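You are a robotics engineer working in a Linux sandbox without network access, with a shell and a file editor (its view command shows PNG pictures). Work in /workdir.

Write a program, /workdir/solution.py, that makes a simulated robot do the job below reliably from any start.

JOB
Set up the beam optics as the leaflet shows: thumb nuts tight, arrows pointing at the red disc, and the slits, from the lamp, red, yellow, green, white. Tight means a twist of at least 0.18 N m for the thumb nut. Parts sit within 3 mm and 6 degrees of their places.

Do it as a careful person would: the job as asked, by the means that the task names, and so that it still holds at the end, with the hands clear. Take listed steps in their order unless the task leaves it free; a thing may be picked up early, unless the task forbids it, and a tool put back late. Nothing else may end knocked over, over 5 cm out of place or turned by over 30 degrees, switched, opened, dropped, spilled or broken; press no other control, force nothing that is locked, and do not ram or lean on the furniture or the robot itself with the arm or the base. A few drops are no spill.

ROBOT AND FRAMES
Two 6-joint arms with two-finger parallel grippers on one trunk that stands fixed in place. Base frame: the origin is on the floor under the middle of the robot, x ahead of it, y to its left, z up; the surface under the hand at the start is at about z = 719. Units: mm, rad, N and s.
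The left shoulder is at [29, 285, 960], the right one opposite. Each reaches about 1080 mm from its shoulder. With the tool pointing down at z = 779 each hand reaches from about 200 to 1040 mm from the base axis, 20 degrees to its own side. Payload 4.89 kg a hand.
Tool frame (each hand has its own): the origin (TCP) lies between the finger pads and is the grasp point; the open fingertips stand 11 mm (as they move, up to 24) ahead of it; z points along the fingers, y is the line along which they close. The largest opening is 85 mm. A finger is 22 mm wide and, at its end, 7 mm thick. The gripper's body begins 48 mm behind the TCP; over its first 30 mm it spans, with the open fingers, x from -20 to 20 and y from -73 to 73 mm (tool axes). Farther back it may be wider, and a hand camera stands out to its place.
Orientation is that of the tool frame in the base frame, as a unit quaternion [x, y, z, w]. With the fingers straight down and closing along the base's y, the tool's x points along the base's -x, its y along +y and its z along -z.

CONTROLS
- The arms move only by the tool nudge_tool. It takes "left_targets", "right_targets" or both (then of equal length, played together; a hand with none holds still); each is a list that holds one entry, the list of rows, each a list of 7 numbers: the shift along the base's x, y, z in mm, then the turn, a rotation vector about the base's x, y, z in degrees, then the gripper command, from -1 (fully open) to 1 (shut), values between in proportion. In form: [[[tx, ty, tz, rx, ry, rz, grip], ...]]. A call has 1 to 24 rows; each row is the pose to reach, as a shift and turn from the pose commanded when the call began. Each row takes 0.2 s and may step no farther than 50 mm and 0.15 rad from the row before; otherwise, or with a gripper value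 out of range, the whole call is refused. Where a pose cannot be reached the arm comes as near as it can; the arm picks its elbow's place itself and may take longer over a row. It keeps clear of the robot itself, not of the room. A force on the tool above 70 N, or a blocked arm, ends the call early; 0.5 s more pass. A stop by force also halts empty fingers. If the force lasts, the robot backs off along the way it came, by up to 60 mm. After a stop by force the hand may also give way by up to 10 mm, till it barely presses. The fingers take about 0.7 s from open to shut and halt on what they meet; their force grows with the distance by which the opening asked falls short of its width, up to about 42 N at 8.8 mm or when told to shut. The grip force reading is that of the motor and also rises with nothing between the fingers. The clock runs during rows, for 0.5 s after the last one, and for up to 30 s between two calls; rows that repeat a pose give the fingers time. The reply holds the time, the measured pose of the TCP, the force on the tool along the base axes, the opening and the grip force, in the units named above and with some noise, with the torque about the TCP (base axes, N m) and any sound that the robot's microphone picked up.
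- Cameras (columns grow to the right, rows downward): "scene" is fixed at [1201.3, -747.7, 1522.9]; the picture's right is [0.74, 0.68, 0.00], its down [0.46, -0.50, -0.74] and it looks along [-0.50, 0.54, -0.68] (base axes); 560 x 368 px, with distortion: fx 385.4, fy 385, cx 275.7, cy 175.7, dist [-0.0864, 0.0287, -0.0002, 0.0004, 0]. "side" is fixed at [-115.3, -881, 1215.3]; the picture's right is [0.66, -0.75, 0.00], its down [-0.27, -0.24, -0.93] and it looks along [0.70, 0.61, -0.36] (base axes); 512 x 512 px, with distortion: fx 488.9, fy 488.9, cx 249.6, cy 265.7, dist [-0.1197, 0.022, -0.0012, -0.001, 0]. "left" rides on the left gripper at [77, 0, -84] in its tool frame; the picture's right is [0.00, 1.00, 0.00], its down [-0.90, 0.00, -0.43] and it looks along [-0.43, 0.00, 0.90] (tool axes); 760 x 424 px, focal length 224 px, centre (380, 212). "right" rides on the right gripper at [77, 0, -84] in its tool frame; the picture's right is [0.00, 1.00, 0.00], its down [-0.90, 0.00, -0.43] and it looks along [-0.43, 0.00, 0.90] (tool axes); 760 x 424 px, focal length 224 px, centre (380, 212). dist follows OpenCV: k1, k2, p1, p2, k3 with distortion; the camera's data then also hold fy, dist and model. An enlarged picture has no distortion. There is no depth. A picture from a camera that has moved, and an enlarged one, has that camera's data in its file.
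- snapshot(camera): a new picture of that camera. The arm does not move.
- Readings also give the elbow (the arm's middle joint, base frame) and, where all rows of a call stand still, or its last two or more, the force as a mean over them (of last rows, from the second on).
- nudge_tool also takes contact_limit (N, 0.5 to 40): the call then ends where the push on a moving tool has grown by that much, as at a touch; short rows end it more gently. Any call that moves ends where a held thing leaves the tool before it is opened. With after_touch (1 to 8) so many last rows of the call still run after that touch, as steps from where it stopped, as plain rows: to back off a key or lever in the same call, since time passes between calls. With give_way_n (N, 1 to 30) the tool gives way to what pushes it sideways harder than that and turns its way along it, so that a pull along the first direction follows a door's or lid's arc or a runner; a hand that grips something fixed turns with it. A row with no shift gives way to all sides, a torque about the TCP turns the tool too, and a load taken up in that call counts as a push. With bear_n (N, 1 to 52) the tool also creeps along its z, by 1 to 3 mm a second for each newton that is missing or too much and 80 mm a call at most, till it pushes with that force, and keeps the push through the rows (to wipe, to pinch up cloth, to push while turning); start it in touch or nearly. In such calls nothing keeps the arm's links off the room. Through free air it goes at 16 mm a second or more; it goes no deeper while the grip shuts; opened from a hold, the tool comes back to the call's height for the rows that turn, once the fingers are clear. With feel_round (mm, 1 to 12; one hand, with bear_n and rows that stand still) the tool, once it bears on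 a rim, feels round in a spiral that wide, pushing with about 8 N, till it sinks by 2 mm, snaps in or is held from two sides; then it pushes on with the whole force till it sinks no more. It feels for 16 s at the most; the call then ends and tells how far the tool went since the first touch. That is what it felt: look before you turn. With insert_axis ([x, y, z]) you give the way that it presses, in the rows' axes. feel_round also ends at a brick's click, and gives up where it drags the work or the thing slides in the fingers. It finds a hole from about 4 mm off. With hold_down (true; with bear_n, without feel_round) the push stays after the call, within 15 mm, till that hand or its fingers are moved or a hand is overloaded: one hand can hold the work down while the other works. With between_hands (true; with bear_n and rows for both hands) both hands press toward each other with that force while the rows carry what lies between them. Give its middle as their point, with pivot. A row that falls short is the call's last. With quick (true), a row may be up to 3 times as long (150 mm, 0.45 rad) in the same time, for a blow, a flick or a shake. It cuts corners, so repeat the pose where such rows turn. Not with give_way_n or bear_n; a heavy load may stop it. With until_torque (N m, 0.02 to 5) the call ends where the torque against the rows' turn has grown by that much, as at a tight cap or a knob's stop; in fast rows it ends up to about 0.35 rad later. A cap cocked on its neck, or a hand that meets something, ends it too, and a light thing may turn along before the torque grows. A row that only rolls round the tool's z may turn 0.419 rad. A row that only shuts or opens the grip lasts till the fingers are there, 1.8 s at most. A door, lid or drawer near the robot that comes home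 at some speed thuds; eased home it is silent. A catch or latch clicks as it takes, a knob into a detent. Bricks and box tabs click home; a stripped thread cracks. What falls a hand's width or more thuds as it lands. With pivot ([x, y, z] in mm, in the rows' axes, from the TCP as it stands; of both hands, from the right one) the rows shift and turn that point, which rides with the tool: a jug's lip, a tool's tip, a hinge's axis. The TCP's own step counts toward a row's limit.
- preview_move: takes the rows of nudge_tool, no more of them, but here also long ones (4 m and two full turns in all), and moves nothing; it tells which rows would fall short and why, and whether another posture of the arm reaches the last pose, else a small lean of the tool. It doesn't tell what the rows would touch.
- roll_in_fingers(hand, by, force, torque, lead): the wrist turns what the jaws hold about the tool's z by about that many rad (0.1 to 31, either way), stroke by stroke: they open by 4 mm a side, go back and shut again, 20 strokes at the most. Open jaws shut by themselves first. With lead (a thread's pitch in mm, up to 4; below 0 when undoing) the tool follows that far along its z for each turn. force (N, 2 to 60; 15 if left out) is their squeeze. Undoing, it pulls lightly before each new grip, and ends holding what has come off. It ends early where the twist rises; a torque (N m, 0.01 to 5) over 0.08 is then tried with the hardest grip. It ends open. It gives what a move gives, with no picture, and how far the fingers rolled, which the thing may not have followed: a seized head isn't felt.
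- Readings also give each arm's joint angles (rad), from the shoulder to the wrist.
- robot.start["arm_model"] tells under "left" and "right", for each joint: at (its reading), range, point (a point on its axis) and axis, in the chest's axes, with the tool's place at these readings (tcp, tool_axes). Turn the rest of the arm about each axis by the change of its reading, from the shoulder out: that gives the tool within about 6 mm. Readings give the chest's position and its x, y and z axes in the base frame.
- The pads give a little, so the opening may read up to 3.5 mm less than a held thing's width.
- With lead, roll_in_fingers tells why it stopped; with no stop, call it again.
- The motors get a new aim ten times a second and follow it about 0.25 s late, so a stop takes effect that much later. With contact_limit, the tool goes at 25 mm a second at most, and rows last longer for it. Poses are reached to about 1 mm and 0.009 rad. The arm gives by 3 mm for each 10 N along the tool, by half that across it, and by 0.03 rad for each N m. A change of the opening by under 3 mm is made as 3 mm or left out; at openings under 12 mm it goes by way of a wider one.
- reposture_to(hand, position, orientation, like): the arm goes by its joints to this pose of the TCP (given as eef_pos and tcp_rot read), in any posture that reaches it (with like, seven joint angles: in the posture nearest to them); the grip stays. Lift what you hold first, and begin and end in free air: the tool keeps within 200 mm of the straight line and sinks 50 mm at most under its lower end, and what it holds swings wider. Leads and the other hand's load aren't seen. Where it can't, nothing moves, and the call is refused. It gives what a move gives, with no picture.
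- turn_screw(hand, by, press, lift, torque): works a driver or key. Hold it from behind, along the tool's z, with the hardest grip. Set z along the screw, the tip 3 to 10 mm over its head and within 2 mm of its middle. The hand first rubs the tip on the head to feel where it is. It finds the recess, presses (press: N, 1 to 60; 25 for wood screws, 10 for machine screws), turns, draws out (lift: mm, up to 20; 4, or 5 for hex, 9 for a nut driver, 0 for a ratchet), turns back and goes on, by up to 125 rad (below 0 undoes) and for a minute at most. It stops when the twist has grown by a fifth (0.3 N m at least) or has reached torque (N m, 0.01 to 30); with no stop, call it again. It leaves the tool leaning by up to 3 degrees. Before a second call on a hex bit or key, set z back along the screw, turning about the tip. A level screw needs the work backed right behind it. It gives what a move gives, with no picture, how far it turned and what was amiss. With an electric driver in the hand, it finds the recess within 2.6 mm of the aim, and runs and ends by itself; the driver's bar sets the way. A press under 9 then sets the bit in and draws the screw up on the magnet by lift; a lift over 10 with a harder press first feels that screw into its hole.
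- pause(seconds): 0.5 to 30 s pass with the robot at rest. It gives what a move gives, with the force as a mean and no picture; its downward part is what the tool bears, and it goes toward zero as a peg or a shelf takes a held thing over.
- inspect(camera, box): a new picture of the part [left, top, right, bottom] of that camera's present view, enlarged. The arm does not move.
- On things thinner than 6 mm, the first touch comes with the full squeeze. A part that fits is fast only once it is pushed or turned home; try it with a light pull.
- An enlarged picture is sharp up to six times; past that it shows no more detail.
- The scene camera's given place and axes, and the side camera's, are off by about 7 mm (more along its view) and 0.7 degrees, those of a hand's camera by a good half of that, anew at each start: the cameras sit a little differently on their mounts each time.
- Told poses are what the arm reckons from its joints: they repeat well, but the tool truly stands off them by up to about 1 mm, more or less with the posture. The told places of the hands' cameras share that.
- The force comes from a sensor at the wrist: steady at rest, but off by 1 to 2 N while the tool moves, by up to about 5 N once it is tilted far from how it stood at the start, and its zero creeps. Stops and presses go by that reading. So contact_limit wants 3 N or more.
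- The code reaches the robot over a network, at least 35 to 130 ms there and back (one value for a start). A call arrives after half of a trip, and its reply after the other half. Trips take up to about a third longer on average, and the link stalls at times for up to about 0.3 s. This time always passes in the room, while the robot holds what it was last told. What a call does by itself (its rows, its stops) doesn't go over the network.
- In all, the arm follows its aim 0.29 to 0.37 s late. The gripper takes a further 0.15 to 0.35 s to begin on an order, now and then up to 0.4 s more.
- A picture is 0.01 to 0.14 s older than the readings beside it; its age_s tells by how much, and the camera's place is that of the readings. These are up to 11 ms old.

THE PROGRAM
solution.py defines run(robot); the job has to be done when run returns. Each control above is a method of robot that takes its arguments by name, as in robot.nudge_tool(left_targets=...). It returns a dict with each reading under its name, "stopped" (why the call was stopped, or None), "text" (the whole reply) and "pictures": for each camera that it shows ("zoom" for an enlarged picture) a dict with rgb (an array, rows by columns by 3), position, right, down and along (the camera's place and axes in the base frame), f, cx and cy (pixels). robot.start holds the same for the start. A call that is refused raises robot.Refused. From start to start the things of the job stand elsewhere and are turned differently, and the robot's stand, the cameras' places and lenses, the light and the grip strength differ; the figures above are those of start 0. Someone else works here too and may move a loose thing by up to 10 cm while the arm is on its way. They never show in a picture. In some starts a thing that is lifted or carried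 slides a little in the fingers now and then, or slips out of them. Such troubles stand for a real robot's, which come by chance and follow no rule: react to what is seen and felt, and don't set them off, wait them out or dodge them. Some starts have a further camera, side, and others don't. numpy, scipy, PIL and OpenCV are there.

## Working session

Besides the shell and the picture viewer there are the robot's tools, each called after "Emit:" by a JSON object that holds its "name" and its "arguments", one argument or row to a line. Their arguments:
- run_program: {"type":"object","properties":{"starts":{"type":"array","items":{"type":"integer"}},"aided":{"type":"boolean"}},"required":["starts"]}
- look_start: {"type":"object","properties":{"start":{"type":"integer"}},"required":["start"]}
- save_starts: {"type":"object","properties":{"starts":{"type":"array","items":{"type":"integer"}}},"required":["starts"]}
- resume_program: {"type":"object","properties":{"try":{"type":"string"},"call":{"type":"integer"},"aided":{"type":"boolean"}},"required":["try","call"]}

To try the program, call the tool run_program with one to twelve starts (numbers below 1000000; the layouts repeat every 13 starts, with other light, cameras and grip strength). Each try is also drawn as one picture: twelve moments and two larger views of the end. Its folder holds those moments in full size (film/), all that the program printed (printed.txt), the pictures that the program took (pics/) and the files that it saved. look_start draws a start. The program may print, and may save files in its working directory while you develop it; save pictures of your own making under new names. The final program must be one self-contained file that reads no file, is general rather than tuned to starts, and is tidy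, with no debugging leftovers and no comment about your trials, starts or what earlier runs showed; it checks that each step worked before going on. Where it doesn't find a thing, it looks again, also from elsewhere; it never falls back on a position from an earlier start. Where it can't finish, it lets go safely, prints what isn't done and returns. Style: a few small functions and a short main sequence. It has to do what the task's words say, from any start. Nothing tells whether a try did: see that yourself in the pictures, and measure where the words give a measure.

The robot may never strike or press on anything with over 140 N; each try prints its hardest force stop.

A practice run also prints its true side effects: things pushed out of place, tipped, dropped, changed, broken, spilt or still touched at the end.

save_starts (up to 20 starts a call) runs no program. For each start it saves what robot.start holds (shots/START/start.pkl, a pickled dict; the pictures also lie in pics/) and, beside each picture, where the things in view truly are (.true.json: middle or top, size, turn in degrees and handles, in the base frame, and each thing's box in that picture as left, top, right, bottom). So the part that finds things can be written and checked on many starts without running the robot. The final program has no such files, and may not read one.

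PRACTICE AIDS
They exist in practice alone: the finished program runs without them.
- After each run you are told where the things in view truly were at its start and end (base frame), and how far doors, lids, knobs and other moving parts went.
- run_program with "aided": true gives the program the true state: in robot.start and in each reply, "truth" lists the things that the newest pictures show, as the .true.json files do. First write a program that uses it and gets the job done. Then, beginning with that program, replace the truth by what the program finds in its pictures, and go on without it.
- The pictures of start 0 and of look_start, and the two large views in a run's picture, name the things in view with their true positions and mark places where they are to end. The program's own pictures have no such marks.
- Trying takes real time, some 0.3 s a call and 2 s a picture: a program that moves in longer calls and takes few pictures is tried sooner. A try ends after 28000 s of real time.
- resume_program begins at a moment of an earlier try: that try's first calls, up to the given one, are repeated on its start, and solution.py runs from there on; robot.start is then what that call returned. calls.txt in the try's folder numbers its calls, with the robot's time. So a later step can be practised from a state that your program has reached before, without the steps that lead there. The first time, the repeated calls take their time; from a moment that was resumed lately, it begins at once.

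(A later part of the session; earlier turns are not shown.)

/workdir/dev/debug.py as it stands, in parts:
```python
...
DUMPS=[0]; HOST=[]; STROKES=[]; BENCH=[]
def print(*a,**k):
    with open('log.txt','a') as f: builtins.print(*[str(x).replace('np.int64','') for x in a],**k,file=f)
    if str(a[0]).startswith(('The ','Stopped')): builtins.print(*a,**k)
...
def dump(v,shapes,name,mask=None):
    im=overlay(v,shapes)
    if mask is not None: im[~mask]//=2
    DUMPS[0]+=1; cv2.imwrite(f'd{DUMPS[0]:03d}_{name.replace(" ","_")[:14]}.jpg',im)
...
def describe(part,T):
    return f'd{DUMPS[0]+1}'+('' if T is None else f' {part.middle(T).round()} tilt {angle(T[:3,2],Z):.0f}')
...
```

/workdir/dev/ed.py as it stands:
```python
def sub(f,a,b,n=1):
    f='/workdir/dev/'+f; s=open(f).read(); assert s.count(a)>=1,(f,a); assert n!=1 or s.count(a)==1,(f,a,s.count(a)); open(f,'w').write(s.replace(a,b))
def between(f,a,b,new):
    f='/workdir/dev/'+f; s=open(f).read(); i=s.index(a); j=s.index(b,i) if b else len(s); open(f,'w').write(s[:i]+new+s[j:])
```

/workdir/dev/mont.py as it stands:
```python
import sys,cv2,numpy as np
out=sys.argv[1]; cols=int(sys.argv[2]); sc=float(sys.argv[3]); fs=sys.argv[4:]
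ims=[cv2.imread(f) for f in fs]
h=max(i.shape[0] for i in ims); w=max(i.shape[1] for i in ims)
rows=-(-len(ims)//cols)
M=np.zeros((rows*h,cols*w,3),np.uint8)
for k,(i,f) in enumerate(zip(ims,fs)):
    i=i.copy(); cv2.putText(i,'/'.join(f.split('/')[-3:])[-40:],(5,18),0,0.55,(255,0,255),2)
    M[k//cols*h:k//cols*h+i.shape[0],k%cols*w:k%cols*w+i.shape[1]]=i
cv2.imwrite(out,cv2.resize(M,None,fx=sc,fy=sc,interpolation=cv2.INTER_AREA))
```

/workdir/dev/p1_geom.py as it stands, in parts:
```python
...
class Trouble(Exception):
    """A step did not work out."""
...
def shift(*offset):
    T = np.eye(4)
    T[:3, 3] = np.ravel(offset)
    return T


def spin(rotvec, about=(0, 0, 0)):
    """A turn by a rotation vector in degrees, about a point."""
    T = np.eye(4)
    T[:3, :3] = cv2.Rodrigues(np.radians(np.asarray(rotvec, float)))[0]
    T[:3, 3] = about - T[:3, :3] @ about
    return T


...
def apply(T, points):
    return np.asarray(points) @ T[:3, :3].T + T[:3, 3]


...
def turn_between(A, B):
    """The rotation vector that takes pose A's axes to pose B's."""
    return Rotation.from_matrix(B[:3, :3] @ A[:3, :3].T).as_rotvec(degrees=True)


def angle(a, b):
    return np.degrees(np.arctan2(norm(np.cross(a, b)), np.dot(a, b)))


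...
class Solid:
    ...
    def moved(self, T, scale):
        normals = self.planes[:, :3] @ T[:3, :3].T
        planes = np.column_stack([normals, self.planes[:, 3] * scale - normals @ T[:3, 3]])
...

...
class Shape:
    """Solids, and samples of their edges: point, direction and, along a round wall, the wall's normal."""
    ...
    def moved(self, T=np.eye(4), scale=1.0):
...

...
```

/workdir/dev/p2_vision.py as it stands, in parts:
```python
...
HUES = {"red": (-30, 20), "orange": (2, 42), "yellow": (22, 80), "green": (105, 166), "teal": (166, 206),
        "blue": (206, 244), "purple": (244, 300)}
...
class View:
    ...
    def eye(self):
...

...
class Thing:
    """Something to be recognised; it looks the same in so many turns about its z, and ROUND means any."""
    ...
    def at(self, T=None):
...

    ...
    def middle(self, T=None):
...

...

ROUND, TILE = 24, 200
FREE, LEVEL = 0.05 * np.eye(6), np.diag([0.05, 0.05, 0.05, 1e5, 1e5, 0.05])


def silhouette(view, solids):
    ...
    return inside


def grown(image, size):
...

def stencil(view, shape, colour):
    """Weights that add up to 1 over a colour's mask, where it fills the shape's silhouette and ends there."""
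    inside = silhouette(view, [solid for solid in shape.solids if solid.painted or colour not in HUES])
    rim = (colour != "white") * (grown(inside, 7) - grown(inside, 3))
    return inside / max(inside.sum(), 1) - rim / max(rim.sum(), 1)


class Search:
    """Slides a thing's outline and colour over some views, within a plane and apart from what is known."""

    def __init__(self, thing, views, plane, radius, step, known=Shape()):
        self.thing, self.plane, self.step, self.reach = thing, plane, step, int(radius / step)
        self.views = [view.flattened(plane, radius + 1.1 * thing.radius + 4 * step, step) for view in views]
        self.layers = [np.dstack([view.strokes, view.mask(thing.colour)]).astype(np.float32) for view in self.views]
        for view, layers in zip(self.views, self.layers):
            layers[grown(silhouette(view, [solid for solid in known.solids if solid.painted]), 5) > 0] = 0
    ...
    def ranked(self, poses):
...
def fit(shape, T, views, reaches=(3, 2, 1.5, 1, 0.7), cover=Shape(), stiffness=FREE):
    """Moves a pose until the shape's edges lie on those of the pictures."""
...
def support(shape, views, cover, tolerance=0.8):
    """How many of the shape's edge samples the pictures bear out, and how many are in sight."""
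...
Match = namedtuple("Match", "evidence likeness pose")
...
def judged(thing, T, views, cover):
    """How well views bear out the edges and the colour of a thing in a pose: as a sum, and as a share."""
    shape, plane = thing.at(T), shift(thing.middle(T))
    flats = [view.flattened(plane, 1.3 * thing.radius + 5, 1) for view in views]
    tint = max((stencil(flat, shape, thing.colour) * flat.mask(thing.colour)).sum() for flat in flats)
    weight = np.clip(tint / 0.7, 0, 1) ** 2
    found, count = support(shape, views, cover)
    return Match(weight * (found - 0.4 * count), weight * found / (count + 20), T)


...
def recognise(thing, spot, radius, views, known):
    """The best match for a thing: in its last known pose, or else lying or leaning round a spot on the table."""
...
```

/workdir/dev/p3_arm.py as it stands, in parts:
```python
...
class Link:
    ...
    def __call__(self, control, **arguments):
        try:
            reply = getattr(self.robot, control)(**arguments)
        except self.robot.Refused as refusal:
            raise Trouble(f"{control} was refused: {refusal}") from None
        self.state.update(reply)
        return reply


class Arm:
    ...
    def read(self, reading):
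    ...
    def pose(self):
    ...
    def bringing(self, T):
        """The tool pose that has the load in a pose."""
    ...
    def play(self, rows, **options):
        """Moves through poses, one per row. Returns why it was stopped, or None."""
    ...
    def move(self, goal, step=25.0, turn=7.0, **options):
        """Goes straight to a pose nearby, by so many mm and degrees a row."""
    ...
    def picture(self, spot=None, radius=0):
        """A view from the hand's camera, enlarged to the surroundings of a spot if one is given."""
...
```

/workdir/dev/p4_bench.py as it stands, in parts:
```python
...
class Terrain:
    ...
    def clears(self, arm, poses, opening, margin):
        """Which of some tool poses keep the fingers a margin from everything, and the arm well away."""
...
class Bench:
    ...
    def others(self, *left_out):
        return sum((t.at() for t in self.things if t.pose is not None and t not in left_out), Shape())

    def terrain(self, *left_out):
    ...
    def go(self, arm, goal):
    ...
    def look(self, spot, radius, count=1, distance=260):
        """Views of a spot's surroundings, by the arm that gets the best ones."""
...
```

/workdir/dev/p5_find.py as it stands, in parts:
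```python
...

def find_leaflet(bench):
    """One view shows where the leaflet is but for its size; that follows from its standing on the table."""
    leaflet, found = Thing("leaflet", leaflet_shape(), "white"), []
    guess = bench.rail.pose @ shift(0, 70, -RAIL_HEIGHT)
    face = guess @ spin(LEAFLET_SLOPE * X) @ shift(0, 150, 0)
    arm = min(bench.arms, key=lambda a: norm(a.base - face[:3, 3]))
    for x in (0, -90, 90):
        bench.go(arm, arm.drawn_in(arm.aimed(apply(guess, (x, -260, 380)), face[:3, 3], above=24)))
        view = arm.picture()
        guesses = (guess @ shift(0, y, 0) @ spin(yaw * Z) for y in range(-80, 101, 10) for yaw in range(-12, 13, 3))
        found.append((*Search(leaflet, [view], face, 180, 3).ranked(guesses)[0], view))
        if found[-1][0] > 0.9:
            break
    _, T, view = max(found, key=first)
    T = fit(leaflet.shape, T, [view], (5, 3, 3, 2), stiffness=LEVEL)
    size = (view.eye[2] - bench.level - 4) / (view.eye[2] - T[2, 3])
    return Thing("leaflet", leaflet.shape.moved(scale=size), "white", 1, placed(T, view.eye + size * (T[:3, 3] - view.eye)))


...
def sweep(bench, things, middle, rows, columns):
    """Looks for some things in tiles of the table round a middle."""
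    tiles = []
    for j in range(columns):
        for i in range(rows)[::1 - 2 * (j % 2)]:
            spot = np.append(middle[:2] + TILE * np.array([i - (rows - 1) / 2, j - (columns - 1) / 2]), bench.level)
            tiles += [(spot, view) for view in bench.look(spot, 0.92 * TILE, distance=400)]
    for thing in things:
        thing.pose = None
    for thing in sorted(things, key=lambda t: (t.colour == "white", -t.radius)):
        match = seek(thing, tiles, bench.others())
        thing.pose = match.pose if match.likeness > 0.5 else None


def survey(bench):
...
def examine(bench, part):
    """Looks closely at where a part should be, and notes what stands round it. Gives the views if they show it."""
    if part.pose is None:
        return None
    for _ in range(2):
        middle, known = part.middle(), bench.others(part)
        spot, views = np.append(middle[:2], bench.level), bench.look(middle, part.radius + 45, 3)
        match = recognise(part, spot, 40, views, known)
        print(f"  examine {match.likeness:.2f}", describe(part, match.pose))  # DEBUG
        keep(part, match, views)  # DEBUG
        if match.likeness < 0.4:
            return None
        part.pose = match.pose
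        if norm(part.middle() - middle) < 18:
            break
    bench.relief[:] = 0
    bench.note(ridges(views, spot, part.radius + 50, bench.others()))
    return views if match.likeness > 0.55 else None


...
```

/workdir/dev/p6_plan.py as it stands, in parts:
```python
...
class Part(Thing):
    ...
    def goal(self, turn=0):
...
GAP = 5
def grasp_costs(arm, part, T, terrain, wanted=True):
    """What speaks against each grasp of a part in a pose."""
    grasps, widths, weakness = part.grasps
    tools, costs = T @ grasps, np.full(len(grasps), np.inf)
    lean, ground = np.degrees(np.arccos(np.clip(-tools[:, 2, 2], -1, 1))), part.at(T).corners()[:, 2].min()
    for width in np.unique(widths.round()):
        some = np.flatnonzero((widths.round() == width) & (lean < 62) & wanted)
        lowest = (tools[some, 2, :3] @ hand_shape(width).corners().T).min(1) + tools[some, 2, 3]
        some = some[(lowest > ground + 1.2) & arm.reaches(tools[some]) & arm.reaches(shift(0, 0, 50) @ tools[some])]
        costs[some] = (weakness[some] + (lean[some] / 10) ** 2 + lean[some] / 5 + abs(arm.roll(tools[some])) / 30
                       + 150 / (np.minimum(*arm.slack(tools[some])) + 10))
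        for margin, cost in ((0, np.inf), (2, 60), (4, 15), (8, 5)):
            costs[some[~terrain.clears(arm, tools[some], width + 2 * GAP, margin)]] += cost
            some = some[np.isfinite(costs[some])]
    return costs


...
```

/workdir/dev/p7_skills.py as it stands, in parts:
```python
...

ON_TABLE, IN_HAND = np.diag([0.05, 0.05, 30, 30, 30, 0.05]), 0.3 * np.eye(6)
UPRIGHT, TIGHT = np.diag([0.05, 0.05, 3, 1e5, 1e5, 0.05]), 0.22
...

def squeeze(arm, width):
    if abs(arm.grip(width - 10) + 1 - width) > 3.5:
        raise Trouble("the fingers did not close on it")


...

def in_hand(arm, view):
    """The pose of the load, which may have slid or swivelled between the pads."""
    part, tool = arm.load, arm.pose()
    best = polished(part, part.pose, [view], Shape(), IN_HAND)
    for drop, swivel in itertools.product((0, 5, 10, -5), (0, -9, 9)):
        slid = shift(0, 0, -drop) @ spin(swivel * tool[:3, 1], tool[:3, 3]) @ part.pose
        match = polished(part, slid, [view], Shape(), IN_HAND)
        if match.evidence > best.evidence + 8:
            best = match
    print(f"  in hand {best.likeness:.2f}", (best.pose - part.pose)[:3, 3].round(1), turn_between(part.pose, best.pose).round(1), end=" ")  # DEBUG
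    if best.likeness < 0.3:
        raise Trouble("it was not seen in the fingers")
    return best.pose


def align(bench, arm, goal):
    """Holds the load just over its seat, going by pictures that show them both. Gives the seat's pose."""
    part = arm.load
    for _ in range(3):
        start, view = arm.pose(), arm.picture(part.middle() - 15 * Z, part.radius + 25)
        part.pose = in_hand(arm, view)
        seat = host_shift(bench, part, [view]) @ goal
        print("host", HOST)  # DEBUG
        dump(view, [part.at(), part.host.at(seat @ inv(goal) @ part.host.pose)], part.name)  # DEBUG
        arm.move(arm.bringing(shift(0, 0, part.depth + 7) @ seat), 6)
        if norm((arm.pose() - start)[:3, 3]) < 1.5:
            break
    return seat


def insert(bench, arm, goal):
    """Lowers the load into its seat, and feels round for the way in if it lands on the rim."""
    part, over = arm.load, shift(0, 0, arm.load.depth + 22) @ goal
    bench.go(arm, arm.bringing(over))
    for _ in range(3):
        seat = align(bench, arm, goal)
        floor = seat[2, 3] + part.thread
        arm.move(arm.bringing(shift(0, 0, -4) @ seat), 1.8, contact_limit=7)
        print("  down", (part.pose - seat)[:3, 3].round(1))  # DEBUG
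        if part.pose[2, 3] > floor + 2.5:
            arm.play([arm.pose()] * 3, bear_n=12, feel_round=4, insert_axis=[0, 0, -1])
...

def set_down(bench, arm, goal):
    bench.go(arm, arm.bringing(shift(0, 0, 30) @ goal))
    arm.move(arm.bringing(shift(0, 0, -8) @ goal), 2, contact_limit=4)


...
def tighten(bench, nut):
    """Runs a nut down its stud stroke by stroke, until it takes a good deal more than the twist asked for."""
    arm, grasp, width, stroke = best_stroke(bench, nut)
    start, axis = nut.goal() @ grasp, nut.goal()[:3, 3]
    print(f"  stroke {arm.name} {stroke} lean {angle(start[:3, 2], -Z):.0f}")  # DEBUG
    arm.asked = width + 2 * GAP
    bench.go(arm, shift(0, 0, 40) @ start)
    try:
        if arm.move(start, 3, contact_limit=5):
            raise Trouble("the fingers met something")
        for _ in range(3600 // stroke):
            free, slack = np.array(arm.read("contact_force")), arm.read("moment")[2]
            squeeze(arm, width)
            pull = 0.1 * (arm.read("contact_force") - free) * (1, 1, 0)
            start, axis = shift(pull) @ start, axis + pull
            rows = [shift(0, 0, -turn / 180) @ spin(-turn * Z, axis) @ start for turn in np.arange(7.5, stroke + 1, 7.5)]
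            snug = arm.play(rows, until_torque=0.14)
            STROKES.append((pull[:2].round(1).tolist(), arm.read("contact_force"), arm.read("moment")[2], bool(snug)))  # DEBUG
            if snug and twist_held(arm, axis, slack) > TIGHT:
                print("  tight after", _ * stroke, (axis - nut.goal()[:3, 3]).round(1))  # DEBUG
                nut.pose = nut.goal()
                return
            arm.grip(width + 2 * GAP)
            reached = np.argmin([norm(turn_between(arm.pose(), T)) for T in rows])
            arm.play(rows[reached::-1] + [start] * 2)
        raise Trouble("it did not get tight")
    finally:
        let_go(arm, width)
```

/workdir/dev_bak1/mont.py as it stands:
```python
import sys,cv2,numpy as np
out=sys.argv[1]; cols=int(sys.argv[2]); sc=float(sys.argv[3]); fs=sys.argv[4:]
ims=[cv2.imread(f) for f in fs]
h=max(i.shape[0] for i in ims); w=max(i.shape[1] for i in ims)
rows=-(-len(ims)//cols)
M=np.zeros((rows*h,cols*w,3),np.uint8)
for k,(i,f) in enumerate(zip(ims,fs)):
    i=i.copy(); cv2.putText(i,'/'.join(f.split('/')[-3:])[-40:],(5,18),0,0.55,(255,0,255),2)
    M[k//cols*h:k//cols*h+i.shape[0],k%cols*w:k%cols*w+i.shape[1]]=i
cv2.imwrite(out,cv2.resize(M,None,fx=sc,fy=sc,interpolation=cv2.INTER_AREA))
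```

```bash
cd /workdir; cut -c1-200 runs/015_start0/log.txt
```

```text
blue housing 137.5 109
  examine 0.88 d1 [623. -18. 742.] tilt 0
  take left cost 16 w 41 lean 0/0 like 0.95 [ 0.9 -0.7 -0.1]
  in hand 0.91 [-0.4  0.8 -0.6] [ 0.3 -0.2 -0.1] host [(57), 58, [-0.3, 0.0, -0.3]]
  in hand 0.91 [-0.1 -0.1  0.3] [0.1 0.1 0.1] host [(55), 57, [-0.2, 0.0, -0.3]]
  down [ 0.1 -0.4  0.8]
  examine 0.92 d4 [812. -15. 762.] tilt 0
  seated? [0.6 0.9 1.3] 0.5 [(2525), 3433, [-0.6, -0.1, -0.3]]
orange housing 238.5 115
  examine 0.95 d5 [ 427. -335.  742.] tilt 0
  take right cost 17 w 41 lean 0/0 like 0.90 [ 0.5 -0.2 -0.1]
  in hand 0.88 [-0.9  1.1 -0.8] [ 0.3 -0.5 -0.1] host [(203), 291, [-1.0, -1.1, -0.1]]
  in hand 0.89 [ 0.  -0.1  0.6] [-0.   0.1  0.1] host [(206), 279, [-1.1, -0.6, -0.2]]
  down [0.1 0.8 1.2]
  examine 0.84 d8 [ 786. -245.  762.] tilt 0
  seated? [0.  0.9 0.9] 0.1 [(1594), 2246, [-0.2, 0.2, 0.3]]
thumb nut of the blue housing 302.9 122
  examine 0.93 d9 [781. 228. 729.] tilt 1
  take left cost 44 w 24 lean 1/0 like 0.84 [-0.2 -0.4 -0. ]
  in hand 0.75 [-0.1  0.1 -0.4] [ 0.3  0.6 -0. ] host [(149), 163, [-0.7, -0.0, 0.0]]
  in hand 0.76 [-0.2 -0.2 -0.1] [ 0.4  0.4 -0. ] host [(98), 121, [-0.9, 0.3, -0.0]]
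  down [ 0.  -0.3  6. ]
  examine 0.83 d12 [806. -63. 765.] tilt 3
  seated? [-0.1  0.1  7.1] 2.5 [(589), 743, [-0.8, 0.6, 0.4]]
  stroke right 180 lean 0
  torques [0.3  0.25 0.18 0.16 0.07 0.13 0.27 0.23]
  tight after 2340 [-0.3  0.5  0. ]
  examine 0.83 d13 [806. -63. 759.] tilt 2
  seated? [-0.2  0.1  0.7] 1.9 [(616), 729, [-0.7, 0.7, 0.3]]
thumb nut of the orange housing 618.3 129
  examine 0.90 d14 [ 548. -378.  730.] tilt 2
  take right cost 61 w 24 lean 17/15 like 0.79 [-0.3 -0.5  0. ]
  in hand 0.80 [-0.9  0.9 -0.4] [ 0.2 -0.3 -0. ] host [(49), 65, [-1.3, 0.4, -0.1]]
  in hand 0.79 [ 0.1  0.3 -0. ] [ 0.1 -0.2  0. ] host [(38), 38, [-1.3, 0.1, -0.2]]
  down [-0.3 -0.1  7.1]
  examine 0.87 d17 [ 792. -197.  765.] tilt 2
  seated? [0.2 0.2 6.8] 2.1 [(643), 745, [-0.4, 0.4, 0.5]]
  stroke right 180 lean 0
  torques [0.24 0.34]
  tight after 2340 [-0.1 -0.   0. ]
  examine 0.89 d18 [ 791. -197.  759.] tilt 1
  seated? [-0.1  0.2  0.7] 0.6 [(638), 736, [-0.4, 0.5, 0.6]]
collimator of the blue housing 907.8 136
  examine 0.92 d19 [750. 351. 728.] tilt 90
  direct inf
  take left STAGE cost 171 w 28 lean 0/0 like 0.83 [-0.2 -0.8  0. ]
  examine 0.93 d21 [540. -14. 729.] tilt 90
  take right cost 96 w 28 lean 45/45 like 0.86 [0.2 1.  0. ]
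  in hand 0.74 [-1.1  1.   0.2] [-0.6  0.2 -0.2] host [(147), 165, [-0.1, 3.3, -0.0]]
  in hand 0.80 [ 0.6 -0.2 -0.3] [-0.  -0.1  0.1] host [(182), 195, [-1.3, 1.6, 0.7]]
  down [ 0.2  0.4 -0.4]
  examine 0.70 d24 [816.  36. 782.] tilt 1
  seated? [-0.5  0.5  0.3] 1.3 [(952), 1018, [-0.9, 1.7, 1.0]]
collimator of the orange housing 1032.1 161
  examine 0.93 d25 [702.   4. 743.] tilt 0
  take right cost 17 w 19 lean 0/0 like 0.88 [-0.7 -0.3 -0. ]
  in hand 0.80 [-0.   0.6  0. ] [-0.5 -0.1 -0.1] host [(333), 342, [0.6, 1.1, 0.4]]
  in hand 0.83 [-0.2  0.2  0.1] [-0.2 -0.1 -0.1] host [(325), 333, [0.4, 1.2, 0.4]]
  down [ 0.5  0.2 24.5]
  FEEL [ 0.2 -0.5  0.6]
  examine 0.80 d28 [ 782. -293.  782.] tilt 1
  seated? [ 0.4  0.3 -0.3] 0.6 [(971), 1156, [0.1, 1.2, 1.1]]
red slit card 1082.7 165
  examine 0.84 d29 [ 917. -414.  725.] tilt 91
  direct inf
  take right STAGE cost 253 w 28 lean 3/0 like 0.83 [ 0.3  0.  -0. ]
  examine 0.84 d31 [543. -13. 725.] tilt 89
  take right cost 138 w 28 lean 29/60 like 0.87 [-0.3 -0.1 -0. ]
  in hand 0.00 [-0.5  0.7 -0.1] [ 0.2 -0.2 -0. ] The red slit card: it was not seen in the fingers.
  examine 0.85 d32 [543. -12. 725.] tilt 90
  take left cost 142 w 28 lean 60/30 like 0.84 [-0.2 -1.   0. ]
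  in hand 0.82 [ 0.   0.1 -3.1] [-0.6 -0.   0. ] host [(135), 138, [-0.2, 0.8, 0.3]]
  in hand 0.80 [ 0.2 -0.5 -0.2] [ 0.2 -0.2 -0.1] host [(154), 159, [-0.2, 0.9, 0.2]]
  down [ 0.5  0.1 10.5]
  FEEL [ 1.1 -1.3  7.2]
  in hand 0.79 [-0.5  1.7  0.3] [2.  0.3 0.1] host [(134), 145, [-1.1, 1.0, 0.3]]
  in hand 0.61 [ 0.2  0.2 -0.2] [ 0.6 -0.  -0. ] host [(154), 162, [-1.1, 1.1, 0.3]]
  down [ 0.1 -0.1 10.3]
  FEEL [-1.2 -3.1  6. ]
  in hand 0.82 [ 0.7  2.7 -0.2] [ 1.8 -0.2  0.1] host [(131), 139, [-1.3, 1.1, 0.3]]
  in hand 0.64 [-0.1  0.8  0.1] [ 0.6 -0.   0.1] host [(149), 158, [-1.2, 0.8, 0.2]]
  in hand 0.62 [-0.  -0.1  0.3] [ 0.1 -0.1  0.1] host [(110), 155, [-0.1, 0.5, -0.1]]
  down [-0.4 -0.2 25.4]
  FEEL [-1.5 -0.1  6.7]
The red slit card: it did not go in.
  examine 0.90 d40 [543. -11. 725.] tilt 90
  take right cost 143 w 28 lean 45/45 like 0.86 [-0.7  0.6  0. ]
  in hand 0.77 [ 0.5 -0.2 -0.3] [ 0.2 -1.1  0.2] host [(185), 195, [-1.8, 2.0, 0.6]]
  in hand 0.79 [ 0.   0.7 -0.1] [-0.4 -0.3  0. ] host [(206), 216, [-2.2, 1.9, 0.7]]
  in hand 0.80 [-0.1 -0.3  0.2] [ 0.2 -0.2 -0. ] host [(203), 213, [-2.0, 1.9, 0.8]]
  down [-0.1 -0.7 24.3]
  FEEL [0.6 0.7 0.1]
  examine 0.75 d44 [813.   8. 784.] tilt 1
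  seated? [ 0.5 -0.2  1.4] 1.3 [(802), 1026, [-1.5, 1.5, -0.1]]
yellow slit card 1367.2 181
  examine 0.89 d45 [ 766. -580.  725.] tilt 91
  direct 266
  take right STAGE cost 256 w 28 lean 1/0 like 0.83 [ 0.1  0.3 -0. ]
  examine 0.91 d47 [538. -12. 725.] tilt 90
  take right cost 140 w 28 lean 30/60 like 0.81 [ 0.2 -0.2 -0. ]
  in hand 0.75 [0.2 0.8 0.2] [ 0.7 -0.2 -0.2] host [(154), 162, [-0.4, 1.7, 0.2]]
  in hand 0.77 [ 0.  -0.3 -0.5] [-0.   0.1 -0.2] host [(144), 157, [-0.4, 1.4, 0.1]]
  down [-0.2 -0.1  1.3]
  examine 0.82 d50 [810. -16. 783.] tilt 1
  seated? [-0.1 -0.3  0.3] 1.2 [(799), 928, [-1.5, 1.8, 0.7]]
white slit card 1475.8 192
  examine 0.79 d51 [ 699. -333.  725.] tilt 91
  take right cost 142 w 28 lean 31/60 like 0.83 [-0.2 -0.5 -0. ]
  in hand 0.71 [-1.1 -2.1  4.3] [-4.6  0.1  0. ] host [(152), 153, [-1.0, 0.3, 0.0]]
  in hand 0.69 [-0.3 -0.3 -0.5] [-0.5  0.   0.2] host [(137), 142, [-1.0, 0.1, 0.1]]
  down [-0.1  0.7 28.7]
  FEEL [-0.1  0.5  4. ]
  in hand 0.66 [-0.1  0.5 -0.4] [ 0.4 -0.   0.1] host [(159), 162, [-1.0, 0.5, 0.0]]
  in hand 0.68 [-0.1  0.2 -0.3] [ 0.1 -0.   0.1] host [(138), 145, [-1.2, 0.4, 0.2]]
  in hand 0.67 [ 0.  -0.3 -0.2] [-0.  0. -0.] host [(139), 143, [-1.0, 0.3, 0.1]]
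  down [-0.1  0.5 28. ]
  FEEL [-0.6  0.1  3.1]
  examine 0.79 d57 [ 784. -267.  783.] tilt 2
  seated? [-0.2 -0.6 -0.4] 1.9 [(896), 1060, [-0.2, 1.3, 0.8]]
green slit card 1546.1 199
  examine 0.88 d58 [ 614. -650.  725.] tilt 90
  take right cost 139 w 28 lean 60/30 like 0.83 [-0.1  0.6  0. ]
  in hand 0.78 [ 0.6  0.7 -0.5] [1.1 0.4 0.2] host [(231), 235, [0.2, 0.6, 0.4]]
  in hand 0.78 [ 0.2 -0.5  0.4] [-0.   0.2  0.1] host [(218), 219, [0.6, 0.4, 0.5]]
  in hand 0.80 [0.  0.1 0.1] [ 0.2 -0.1  0. ] host [(221), 222, [0.4, 0.5, 0.4]]
  down [-0.1 -0.1 -0.3]
  examine 0.71 d62 [ 787. -242.  783.] tilt 3
  seated? [ 0.2 -0.1 -0.2] 2.6 [(735), 944, [-0.5, 1.2, 0.6]]
lamp 1607.9 203
  examine 0.94 d63 [819. 387. 749.] tilt 0
  take left cost 15 w 41 lean 0/0 like 0.94 [-0.2 -0.9 -0. ]
  in hand 0.70 [-0.5  0.4 -0.9] [0.3 0.3 0.1] host [(192), 208, [-2.2, -0.2, -0.3]]
  in hand 0.67 [-0.   0.1  0.2] [-0. -0.  0.] host [(147), 163, [-2.1, -0.2, -0.3]]
  in hand 0.66 [ 0.  -0.3  0. ] [-0.1  0.   0. ] host [(155), 171, [-2.1, -0.4, -0.2]]
  down [-0.  -0.3  0.1]
  examine 0.91 d67 [821.  89. 770.] tilt 1
  seated? [ 0.3 -0.8  0.4] 0.5 [(953), 1173, [-2.3, 0.7, -0.3]]
sensor 1670.1 209
  examine 0.93 d68 [ 580. -161.  749.] tilt 0
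  take right cost 14 w 41 lean 0/0 like 0.90 [ 0.9  0.2 -0.1]
  in hand 0.55 [-0.8  1.2  0. ] [ 0.3  0.  -0.2] host [(206), 224, [-1.0, -0.1, -0.1]]
  in hand 0.61 [ 0.6 -0.5  0.1] [ 0. -0. -0.] host [(201), 211, [-0.8, -0.4, -0.1]]
  down [-0.   0.2  0.5]
  examine 0.83 d71 [ 775. -350.  771.] tilt 3
  seated? [-0.2 -0.5  0.8] 2.7 [(714), 884, [-0.4, 0.3, 0.3]]
sample table 1733.9 215
  examine 0.92 d72 [ 702. -261.  731.] tilt 2
  take right cost 33 w 54 lean 2/0 like 0.93 [-0.5  0.1  0.1]
  in hand 0.88 [-1.   1.1 -0.2] [-0.3  0.1 -0. ] host [(121), 136, [-1.6, 0.7, -0.0]]
  in hand 0.86 [ 0.3  0.3 -0.1] [ 0.3 -0.1 -0. ] host [(62), 68, [-1.6, 1.4, 0.0]]
  in hand 0.88 [-0.   0.1  0.2] [-0.3  0.1 -0. ] host [(73), 78, [-0.6, 3.8, -0.0]]
  down [ 0.5 -0.2 11. ]
  FEEL [-1.  -3.2  0.5]
  examine 0.84 d76 [ 798. -130.  751.] tilt 1
  seated? [ 0.1 -0.6 -0.5] 1.1 [(367), 457, [-1.6, 1.1, 0.1]]
red disc 1789.3 220
  examine 0.96 d77 [918. 343. 724.] tilt 1
  take left cost 98 w 47 lean 14/15 like 0.90 [ 0.3 -0.1 -0. ]
  in hand 0.57 [ 0.4 -0.1 -0.4] [ 0.1  0.1 -0. ] host [(176), 182, [-0.3, 0.4, 0.0]]
  in hand 0.51 [-0.2  0.1  0.3] [-0.1  0.   0. ] host [(142), 147, [-0.4, 0.4, 0.1]]
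  down [ 0.3 -0.6  1.5]
  examine 0.79 d80 [ 798. -130.  765.] tilt 1
  seated? [0.5 0.2 0.5] 0.9 [(500), 567, [-1.5, 0.7, 0.2]]
The beam optics are set up.
```

View /workdir/runs/015_start0/film.png

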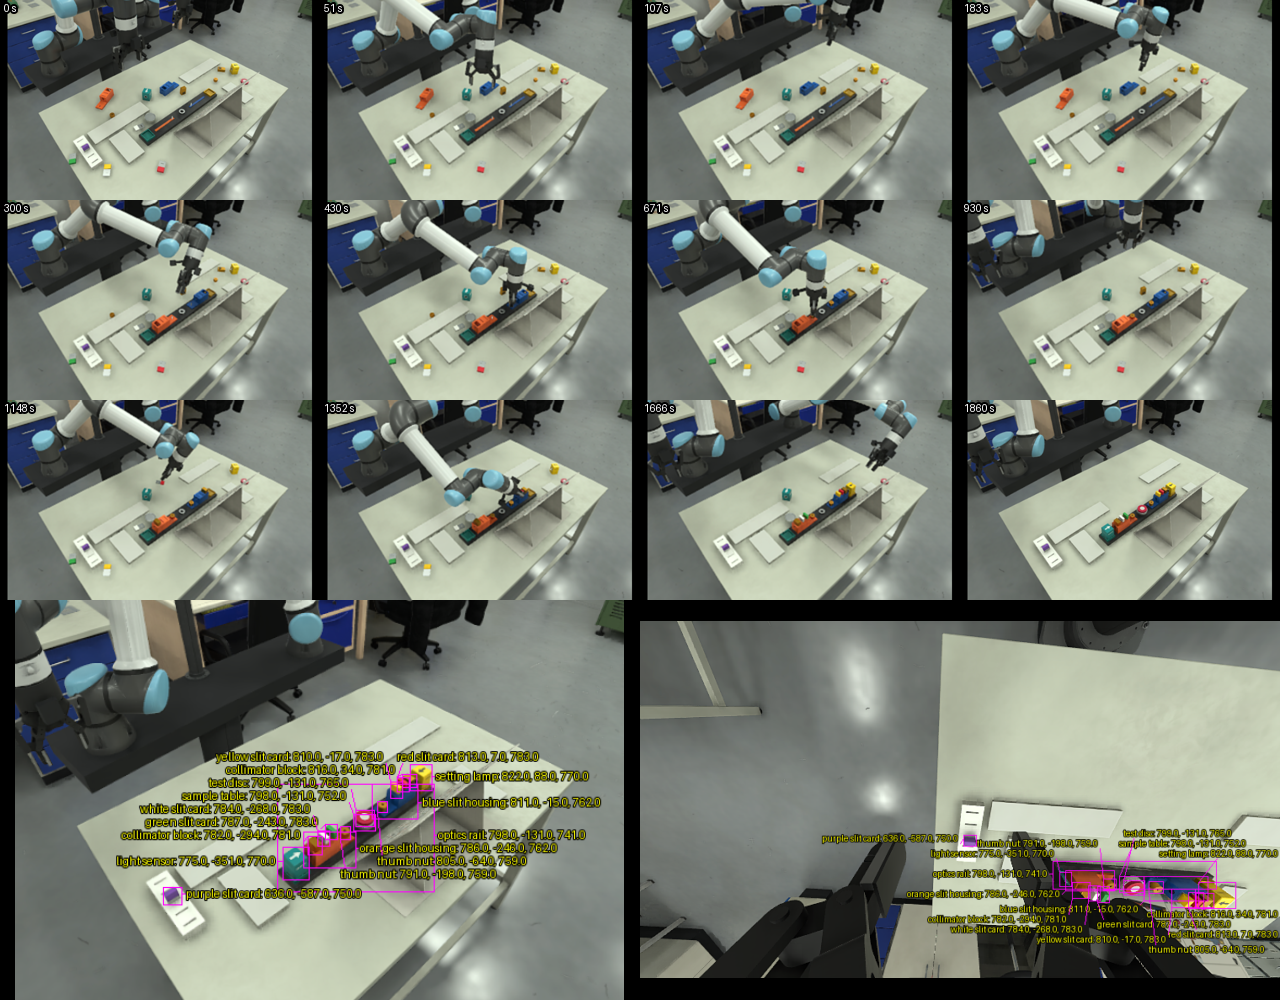

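```bash
cd /workdir && R=runs/015_start0; python dev/mont.py /tmp/m.png 3 0.66 $R/d020* $R/d002* $R/d034* $R/d036* $R/d053* $R/d075* $R/d027* $R/d043* $R/d070*; ls $R/pics | wc -l; ls $R/pics | head -5; du -sh $R; df -h /workdir | tail -1
```

```text
426
000_left.json
000_left.png
000_right.json
000_right.png
000_scene.json
85M	runs/015_start0
/dev/vda        252G  3.3G   78G   4% /
```

View /tmp/m.png

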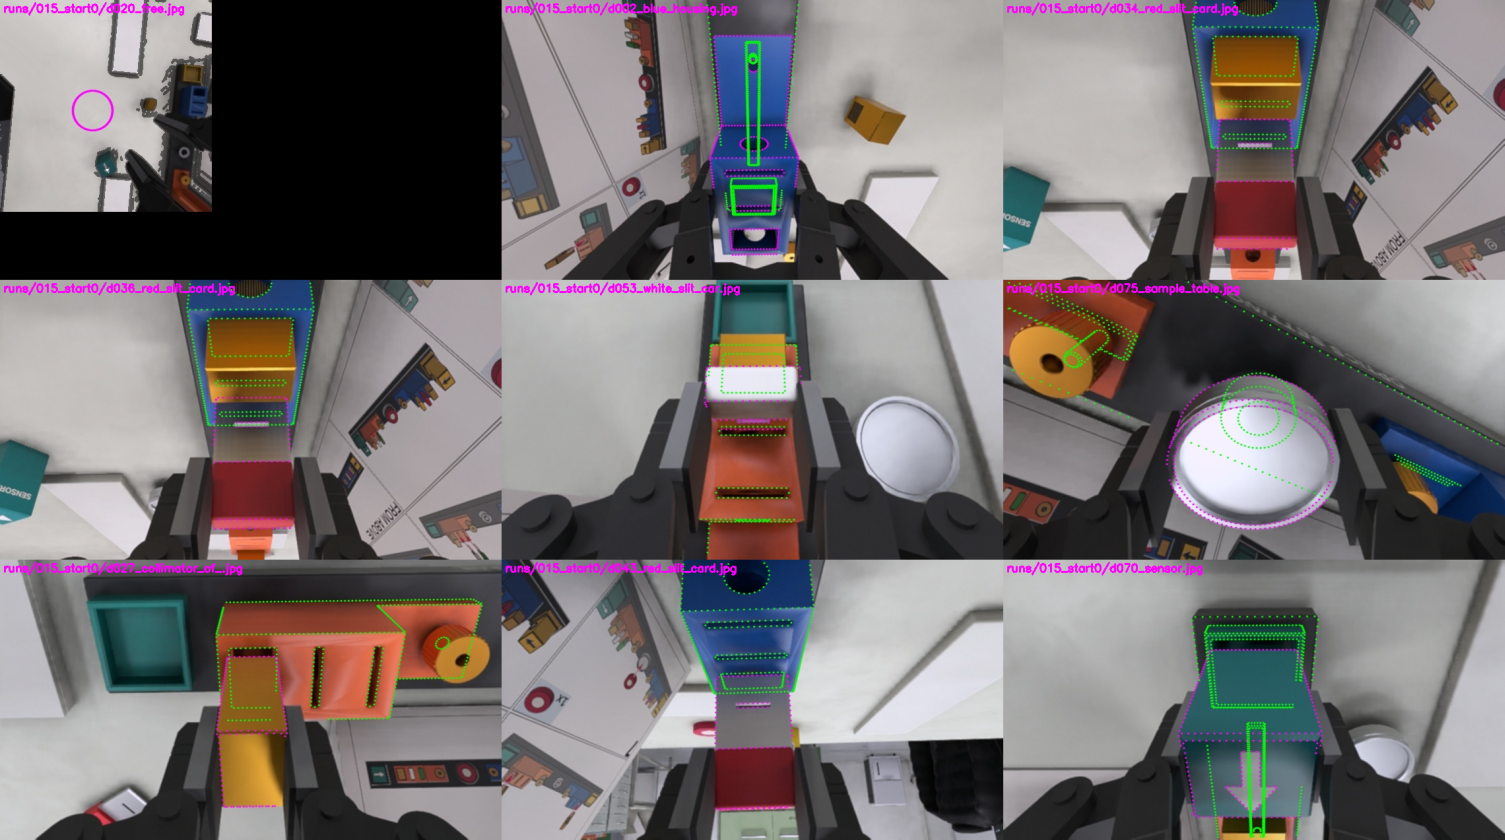

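```bash
cd /workdir && python - <<'E'
exec(open('dev/ed.py').read())
f='p2_vision.py'
between(f,'def stencil(','class Search','''def stencil(view, shape, colour, known=Shape()):
    """Weights that add up to 1 over a colour's mask, where it fills the shape's silhouette and ends there."""
    inside = silhouette(view, [solid for solid in shape.solids if solid.painted or colour not in HUES])
    rim = (colour != "white") * (grown(inside, 7) - grown(inside, 3))
    return inside / max(inside.sum(), 1) - rim / max(rim.sum(), 1) * (1 - silhouette(view, known.solids))


''')
sub(f,'stencil(flat, shape, thing.colour)','stencil(flat, shape, thing.colour, cover)')
f='p4_bench.py'
sub(f,'''        return sum((t.at() for t in self.things if t.pose is not None and t not in left_out), Shape())
''','''        return together(thing for thing in self.things if thing.pose is not None and thing not in left_out)
''')
sub('p2_vision.py','''ROUND, TILE = 24, 200''','''def together(things):
    return sum((thing.at() for thing in things), Shape())


ROUND, TILE = 24, 200''')
f='p5_find.py'
sub(f,'''def find_leaflet(''','''def find_rail_again(bench):
    """Catches up with a rail that has been moved, and with all that is fitted on it."""
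    group, plane = [bench.rail] + bench.fitted, bench.rail.pose
    whole, views = Thing("rail", together(group), "dark"), bench.look(plane[:3, 3], 300, distance=400)
    T = Search(whole, views, plane, 130, 3).ranked(spin(yaw * Z) for yaw in range(-30, 31))[0][1]
    T = fit(whole.shape, T, views, stiffness=UPRIGHT)
    for thing in group:
        thing.pose = T @ thing.pose


def track(bench, host, views):
    """Corrects the pose of a host, and of all that is fitted on it, by some close views."""
    group = [host] + [part for part in bench.fitted if host in (part.host, bench.rail)]
    shape, cover = together(group), bench.others(*group)
    T = fit(shape, np.eye(4), views, cover=cover, stiffness=UPRIGHT)
    found, count = support(shape.moved(T), views, cover)
    HOST[:] = [int(found), count, (apply(T, host.middle()) - host.middle()).round(1).tolist(), round(float(turn_between(np.eye(4), T)[2]), 1)]  # DEBUG
    if found < 0.45 * count:
        find_rail_again(bench)
        raise Trouble(f"the {host.name} was not where it had been")
    for thing in group:
        thing.pose = T @ thing.pose


def find_leaflet(''')
sub('p2_vision.py','''FREE, LEVEL = 0.05 * np.eye(6), np.diag([0.05, 0.05, 0.05, 1e5, 1e5, 0.05])
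''','''
# How firmly a fit keeps to the pose that it began with: along x, y and z, then about them.
FREE, LEVEL, UPRIGHT = 0.05 * np.eye(6), np.diag([0.05, 0.05, 0.05, 1e5, 1e5, 0.05]), np.diag([1, 1, 30, 1e5, 1e5, 10])
ON_TABLE, BETWEEN_PADS = np.diag([0.05, 0.05, 30, 30, 30, 0.05]), np.diag([2, 2, 2, 30, 0.5, 30])
''')
f='p6_plan.py'
sub(f,'''            costs[some[~terrain.clears(arm, tools[some], width + 2 * GAP, margin)]] += cost
''','''            shut, opened = (terrain.clears(arm, tools[some], width + gaps, margin) for gaps in (0, 2 * GAP))
            costs[some[~(shut & opened)]] += cost
''')
f='p7_skills.py'
between(f,'ON_TABLE, IN_HAND','def squeeze','''TIGHT = 0.22


def seated(bench, part, views, height):
    """Whether some views show a part in its seat, or no more than some height over it."""
    if norm(part.middle() - part.middle(part.goal())) > 20:
        return False
    track(bench, part.host, views)
    off, axes = part.middle() - part.middle(part.goal()), (inv(part.goal()) @ part.pose)[:3]
    print("  seated?", off.round(1), round(angle(axes[:, 2], Z), 1), HOST)  # DEBUG
    return (norm(off[:2]) < 2.8 and off[2] < 2.6 + height and angle(axes[:, 2], Z) < 5.5
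            and (part.turns > 1 or angle(axes[:, 0], X) < 5.5))


''')
between(f,'def in_hand(','def set_down','''def in_hand(arm, view):
    """The pose of the load, which may have slid or swivelled between the pads."""
    part, tool, matches = arm.load, arm.pose(), []
    axes = np.kron(np.eye(2), tool[:3, :3])
    for drop, swivel in itertools.product((0, 5, 10, -5), (0, -9, 9)):
        slid = shift(0, 0, -drop) @ spin(swivel * tool[:3, 1], tool[:3, 3]) @ part.pose
        T = fit(part.shape, slid, [view], (3, 3, 2, 2, 1.5, 1, 0.7), stiffness=axes @ BETWEEN_PADS @ axes.T)
        found, count = support(part.at(T), [view], Shape())
        matches.append(Match(found - (0.5 if drop or swivel else 0.4) * count, found / (count + 20), T))
    best = max(matches, key=first)
    print(f"  in hand {best.likeness:.2f}{'' if best is matches[0] else ' SLID'}", (best.pose - part.pose)[:3, 3].round(1), turn_between(part.pose, best.pose).round(1), end=" ")  # DEBUG
    if best.likeness < 0.3:
        raise Trouble("it was not seen in the fingers")
    return best.pose


def align(bench, arm, seat):
    """Holds the load just over a seat on its host, going by pictures that show them both."""
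    part = arm.load
    for _ in range(3):
        start, view = arm.pose(), arm.picture(part.middle() - 15 * Z, part.radius + 25)
        record("align", bench, part, [view], arm)  # DEBUG
        part.pose = in_hand(arm, view)
        track(bench, part.host, [view])
        print("host", HOST)  # DEBUG
        dump(view, [part.at(), part.host.at()], part.name)  # DEBUG
        arm.move(arm.bringing(shift(0, 0, part.depth + 7) @ part.host.pose @ seat), 6)
        if norm((arm.pose() - start)[:3, 3]) < 1.5:
            break


def insert(bench, arm, goal):
    """Lowers the load into its seat, and feels round for the way in if it lands on the rim."""
    part = arm.load
    seat, over = inv(part.host.pose) @ goal, shift(0, 0, part.depth + 22) @ goal
    bench.go(arm, arm.bringing(over))
    for _ in range(3):
        align(bench, arm, seat)
        floor = part.goal()[2, 3] + part.thread
        arm.move(arm.bringing(shift(0, 0, -4) @ part.host.pose @ seat), 1.8, contact_limit=7)
        print("  down", (part.pose - part.goal())[:3, 3].round(1))  # DEBUG
        if part.pose[2, 3] > floor + 2.5:
            arm.play([arm.pose()] * 3, bear_n=12, feel_round=4, insert_axis=[0, 0, -1])
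            print("  FEEL", (part.pose - part.goal())[:3, 3].round(1))  # DEBUG
        if part.pose[2, 3] < floor + max(3.5, 0.3 * part.depth):
            return
        arm.move(shift(0, 0, over[2, 3] - part.pose[2, 3]) @ arm.pose(), 5)
    raise Trouble("it did not go in")


''')
sub(f,'arm.play(rows[reached::-1] + [start] * 2)','arm.play(rows[reached::-2] + [start] * 2, quick=True)')
sub('p5_find.py','''        match = recognise(part, spot, 40, views, known)
        print(f"  examine''','''        record("examine", bench, part, views)  # DEBUG
        match = recognise(part, spot, 40, views, known)
        print(f"  examine''')
sub('p5_find.py','''        thing.pose = match.pose if match.likeness > 0.5 else None
''','''        thing.pose = match.pose if match.likeness > 0.5 else None
        if match.likeness < 0.62 or len(things) == 1: print(f"  sweep {thing.name} {match.likeness:.2f}", describe(thing, match.pose))  # DEBUG
''')
sub('p3_arm.py','''        self.state.update(reply)
''','''        self.state.update(reply)
        CALLS.append((control, reply["clock"], reply["stopped"], [reply.get(h + "_contact_force") for h in ("left", "right")], reply["text"].split("chest axes")[-1].partition("\\n")[2]))  # DEBUG
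''')
E
cat >> dev/debug.py <<'E'
    pickle.dump((RECORDS,CALLS),open('records.pkl','wb'))
RECORDS=[]; CALLS=[]
def record(kind,bench,part,views,arm=None):
    RECORDS.append(dict(kind=kind,d=DUMPS[0]+1,call=len(CALLS),part=part.name,poses={t.name:t.pose for t in bench.things},fitted=[p.name for p in bench.fitted],
      views=[(v.pose,v.f,v.centre,[s.corners for s in v.hand.solids]) for v in views],tool=arm and arm.pose()))
E
dev/build.sh dev/debug.py; ls runs/015_start0/pics | sed -n 9,16p; cat runs/015_start0/pics/$(ls runs/015_start0/pics | sed -n 15p) | head -c 600
```

```text
1476 solution.py
002_left.json
002_left.png
004_right.json
004_right.png
008_zoom.json
008_zoom.png
011_zoom.json
011_zoom.png
{"position": [691.2, -112.7, 999.9], "right": [-0.6626, 0.7471, 0.0531], "down": [0.5415, 0.4288, 0.7232], "along": [0.5175, 0.508, -0.6887], "f": 501.3, "cx": 383.4, "cy": 318.5, "age_s": 0.047}
```

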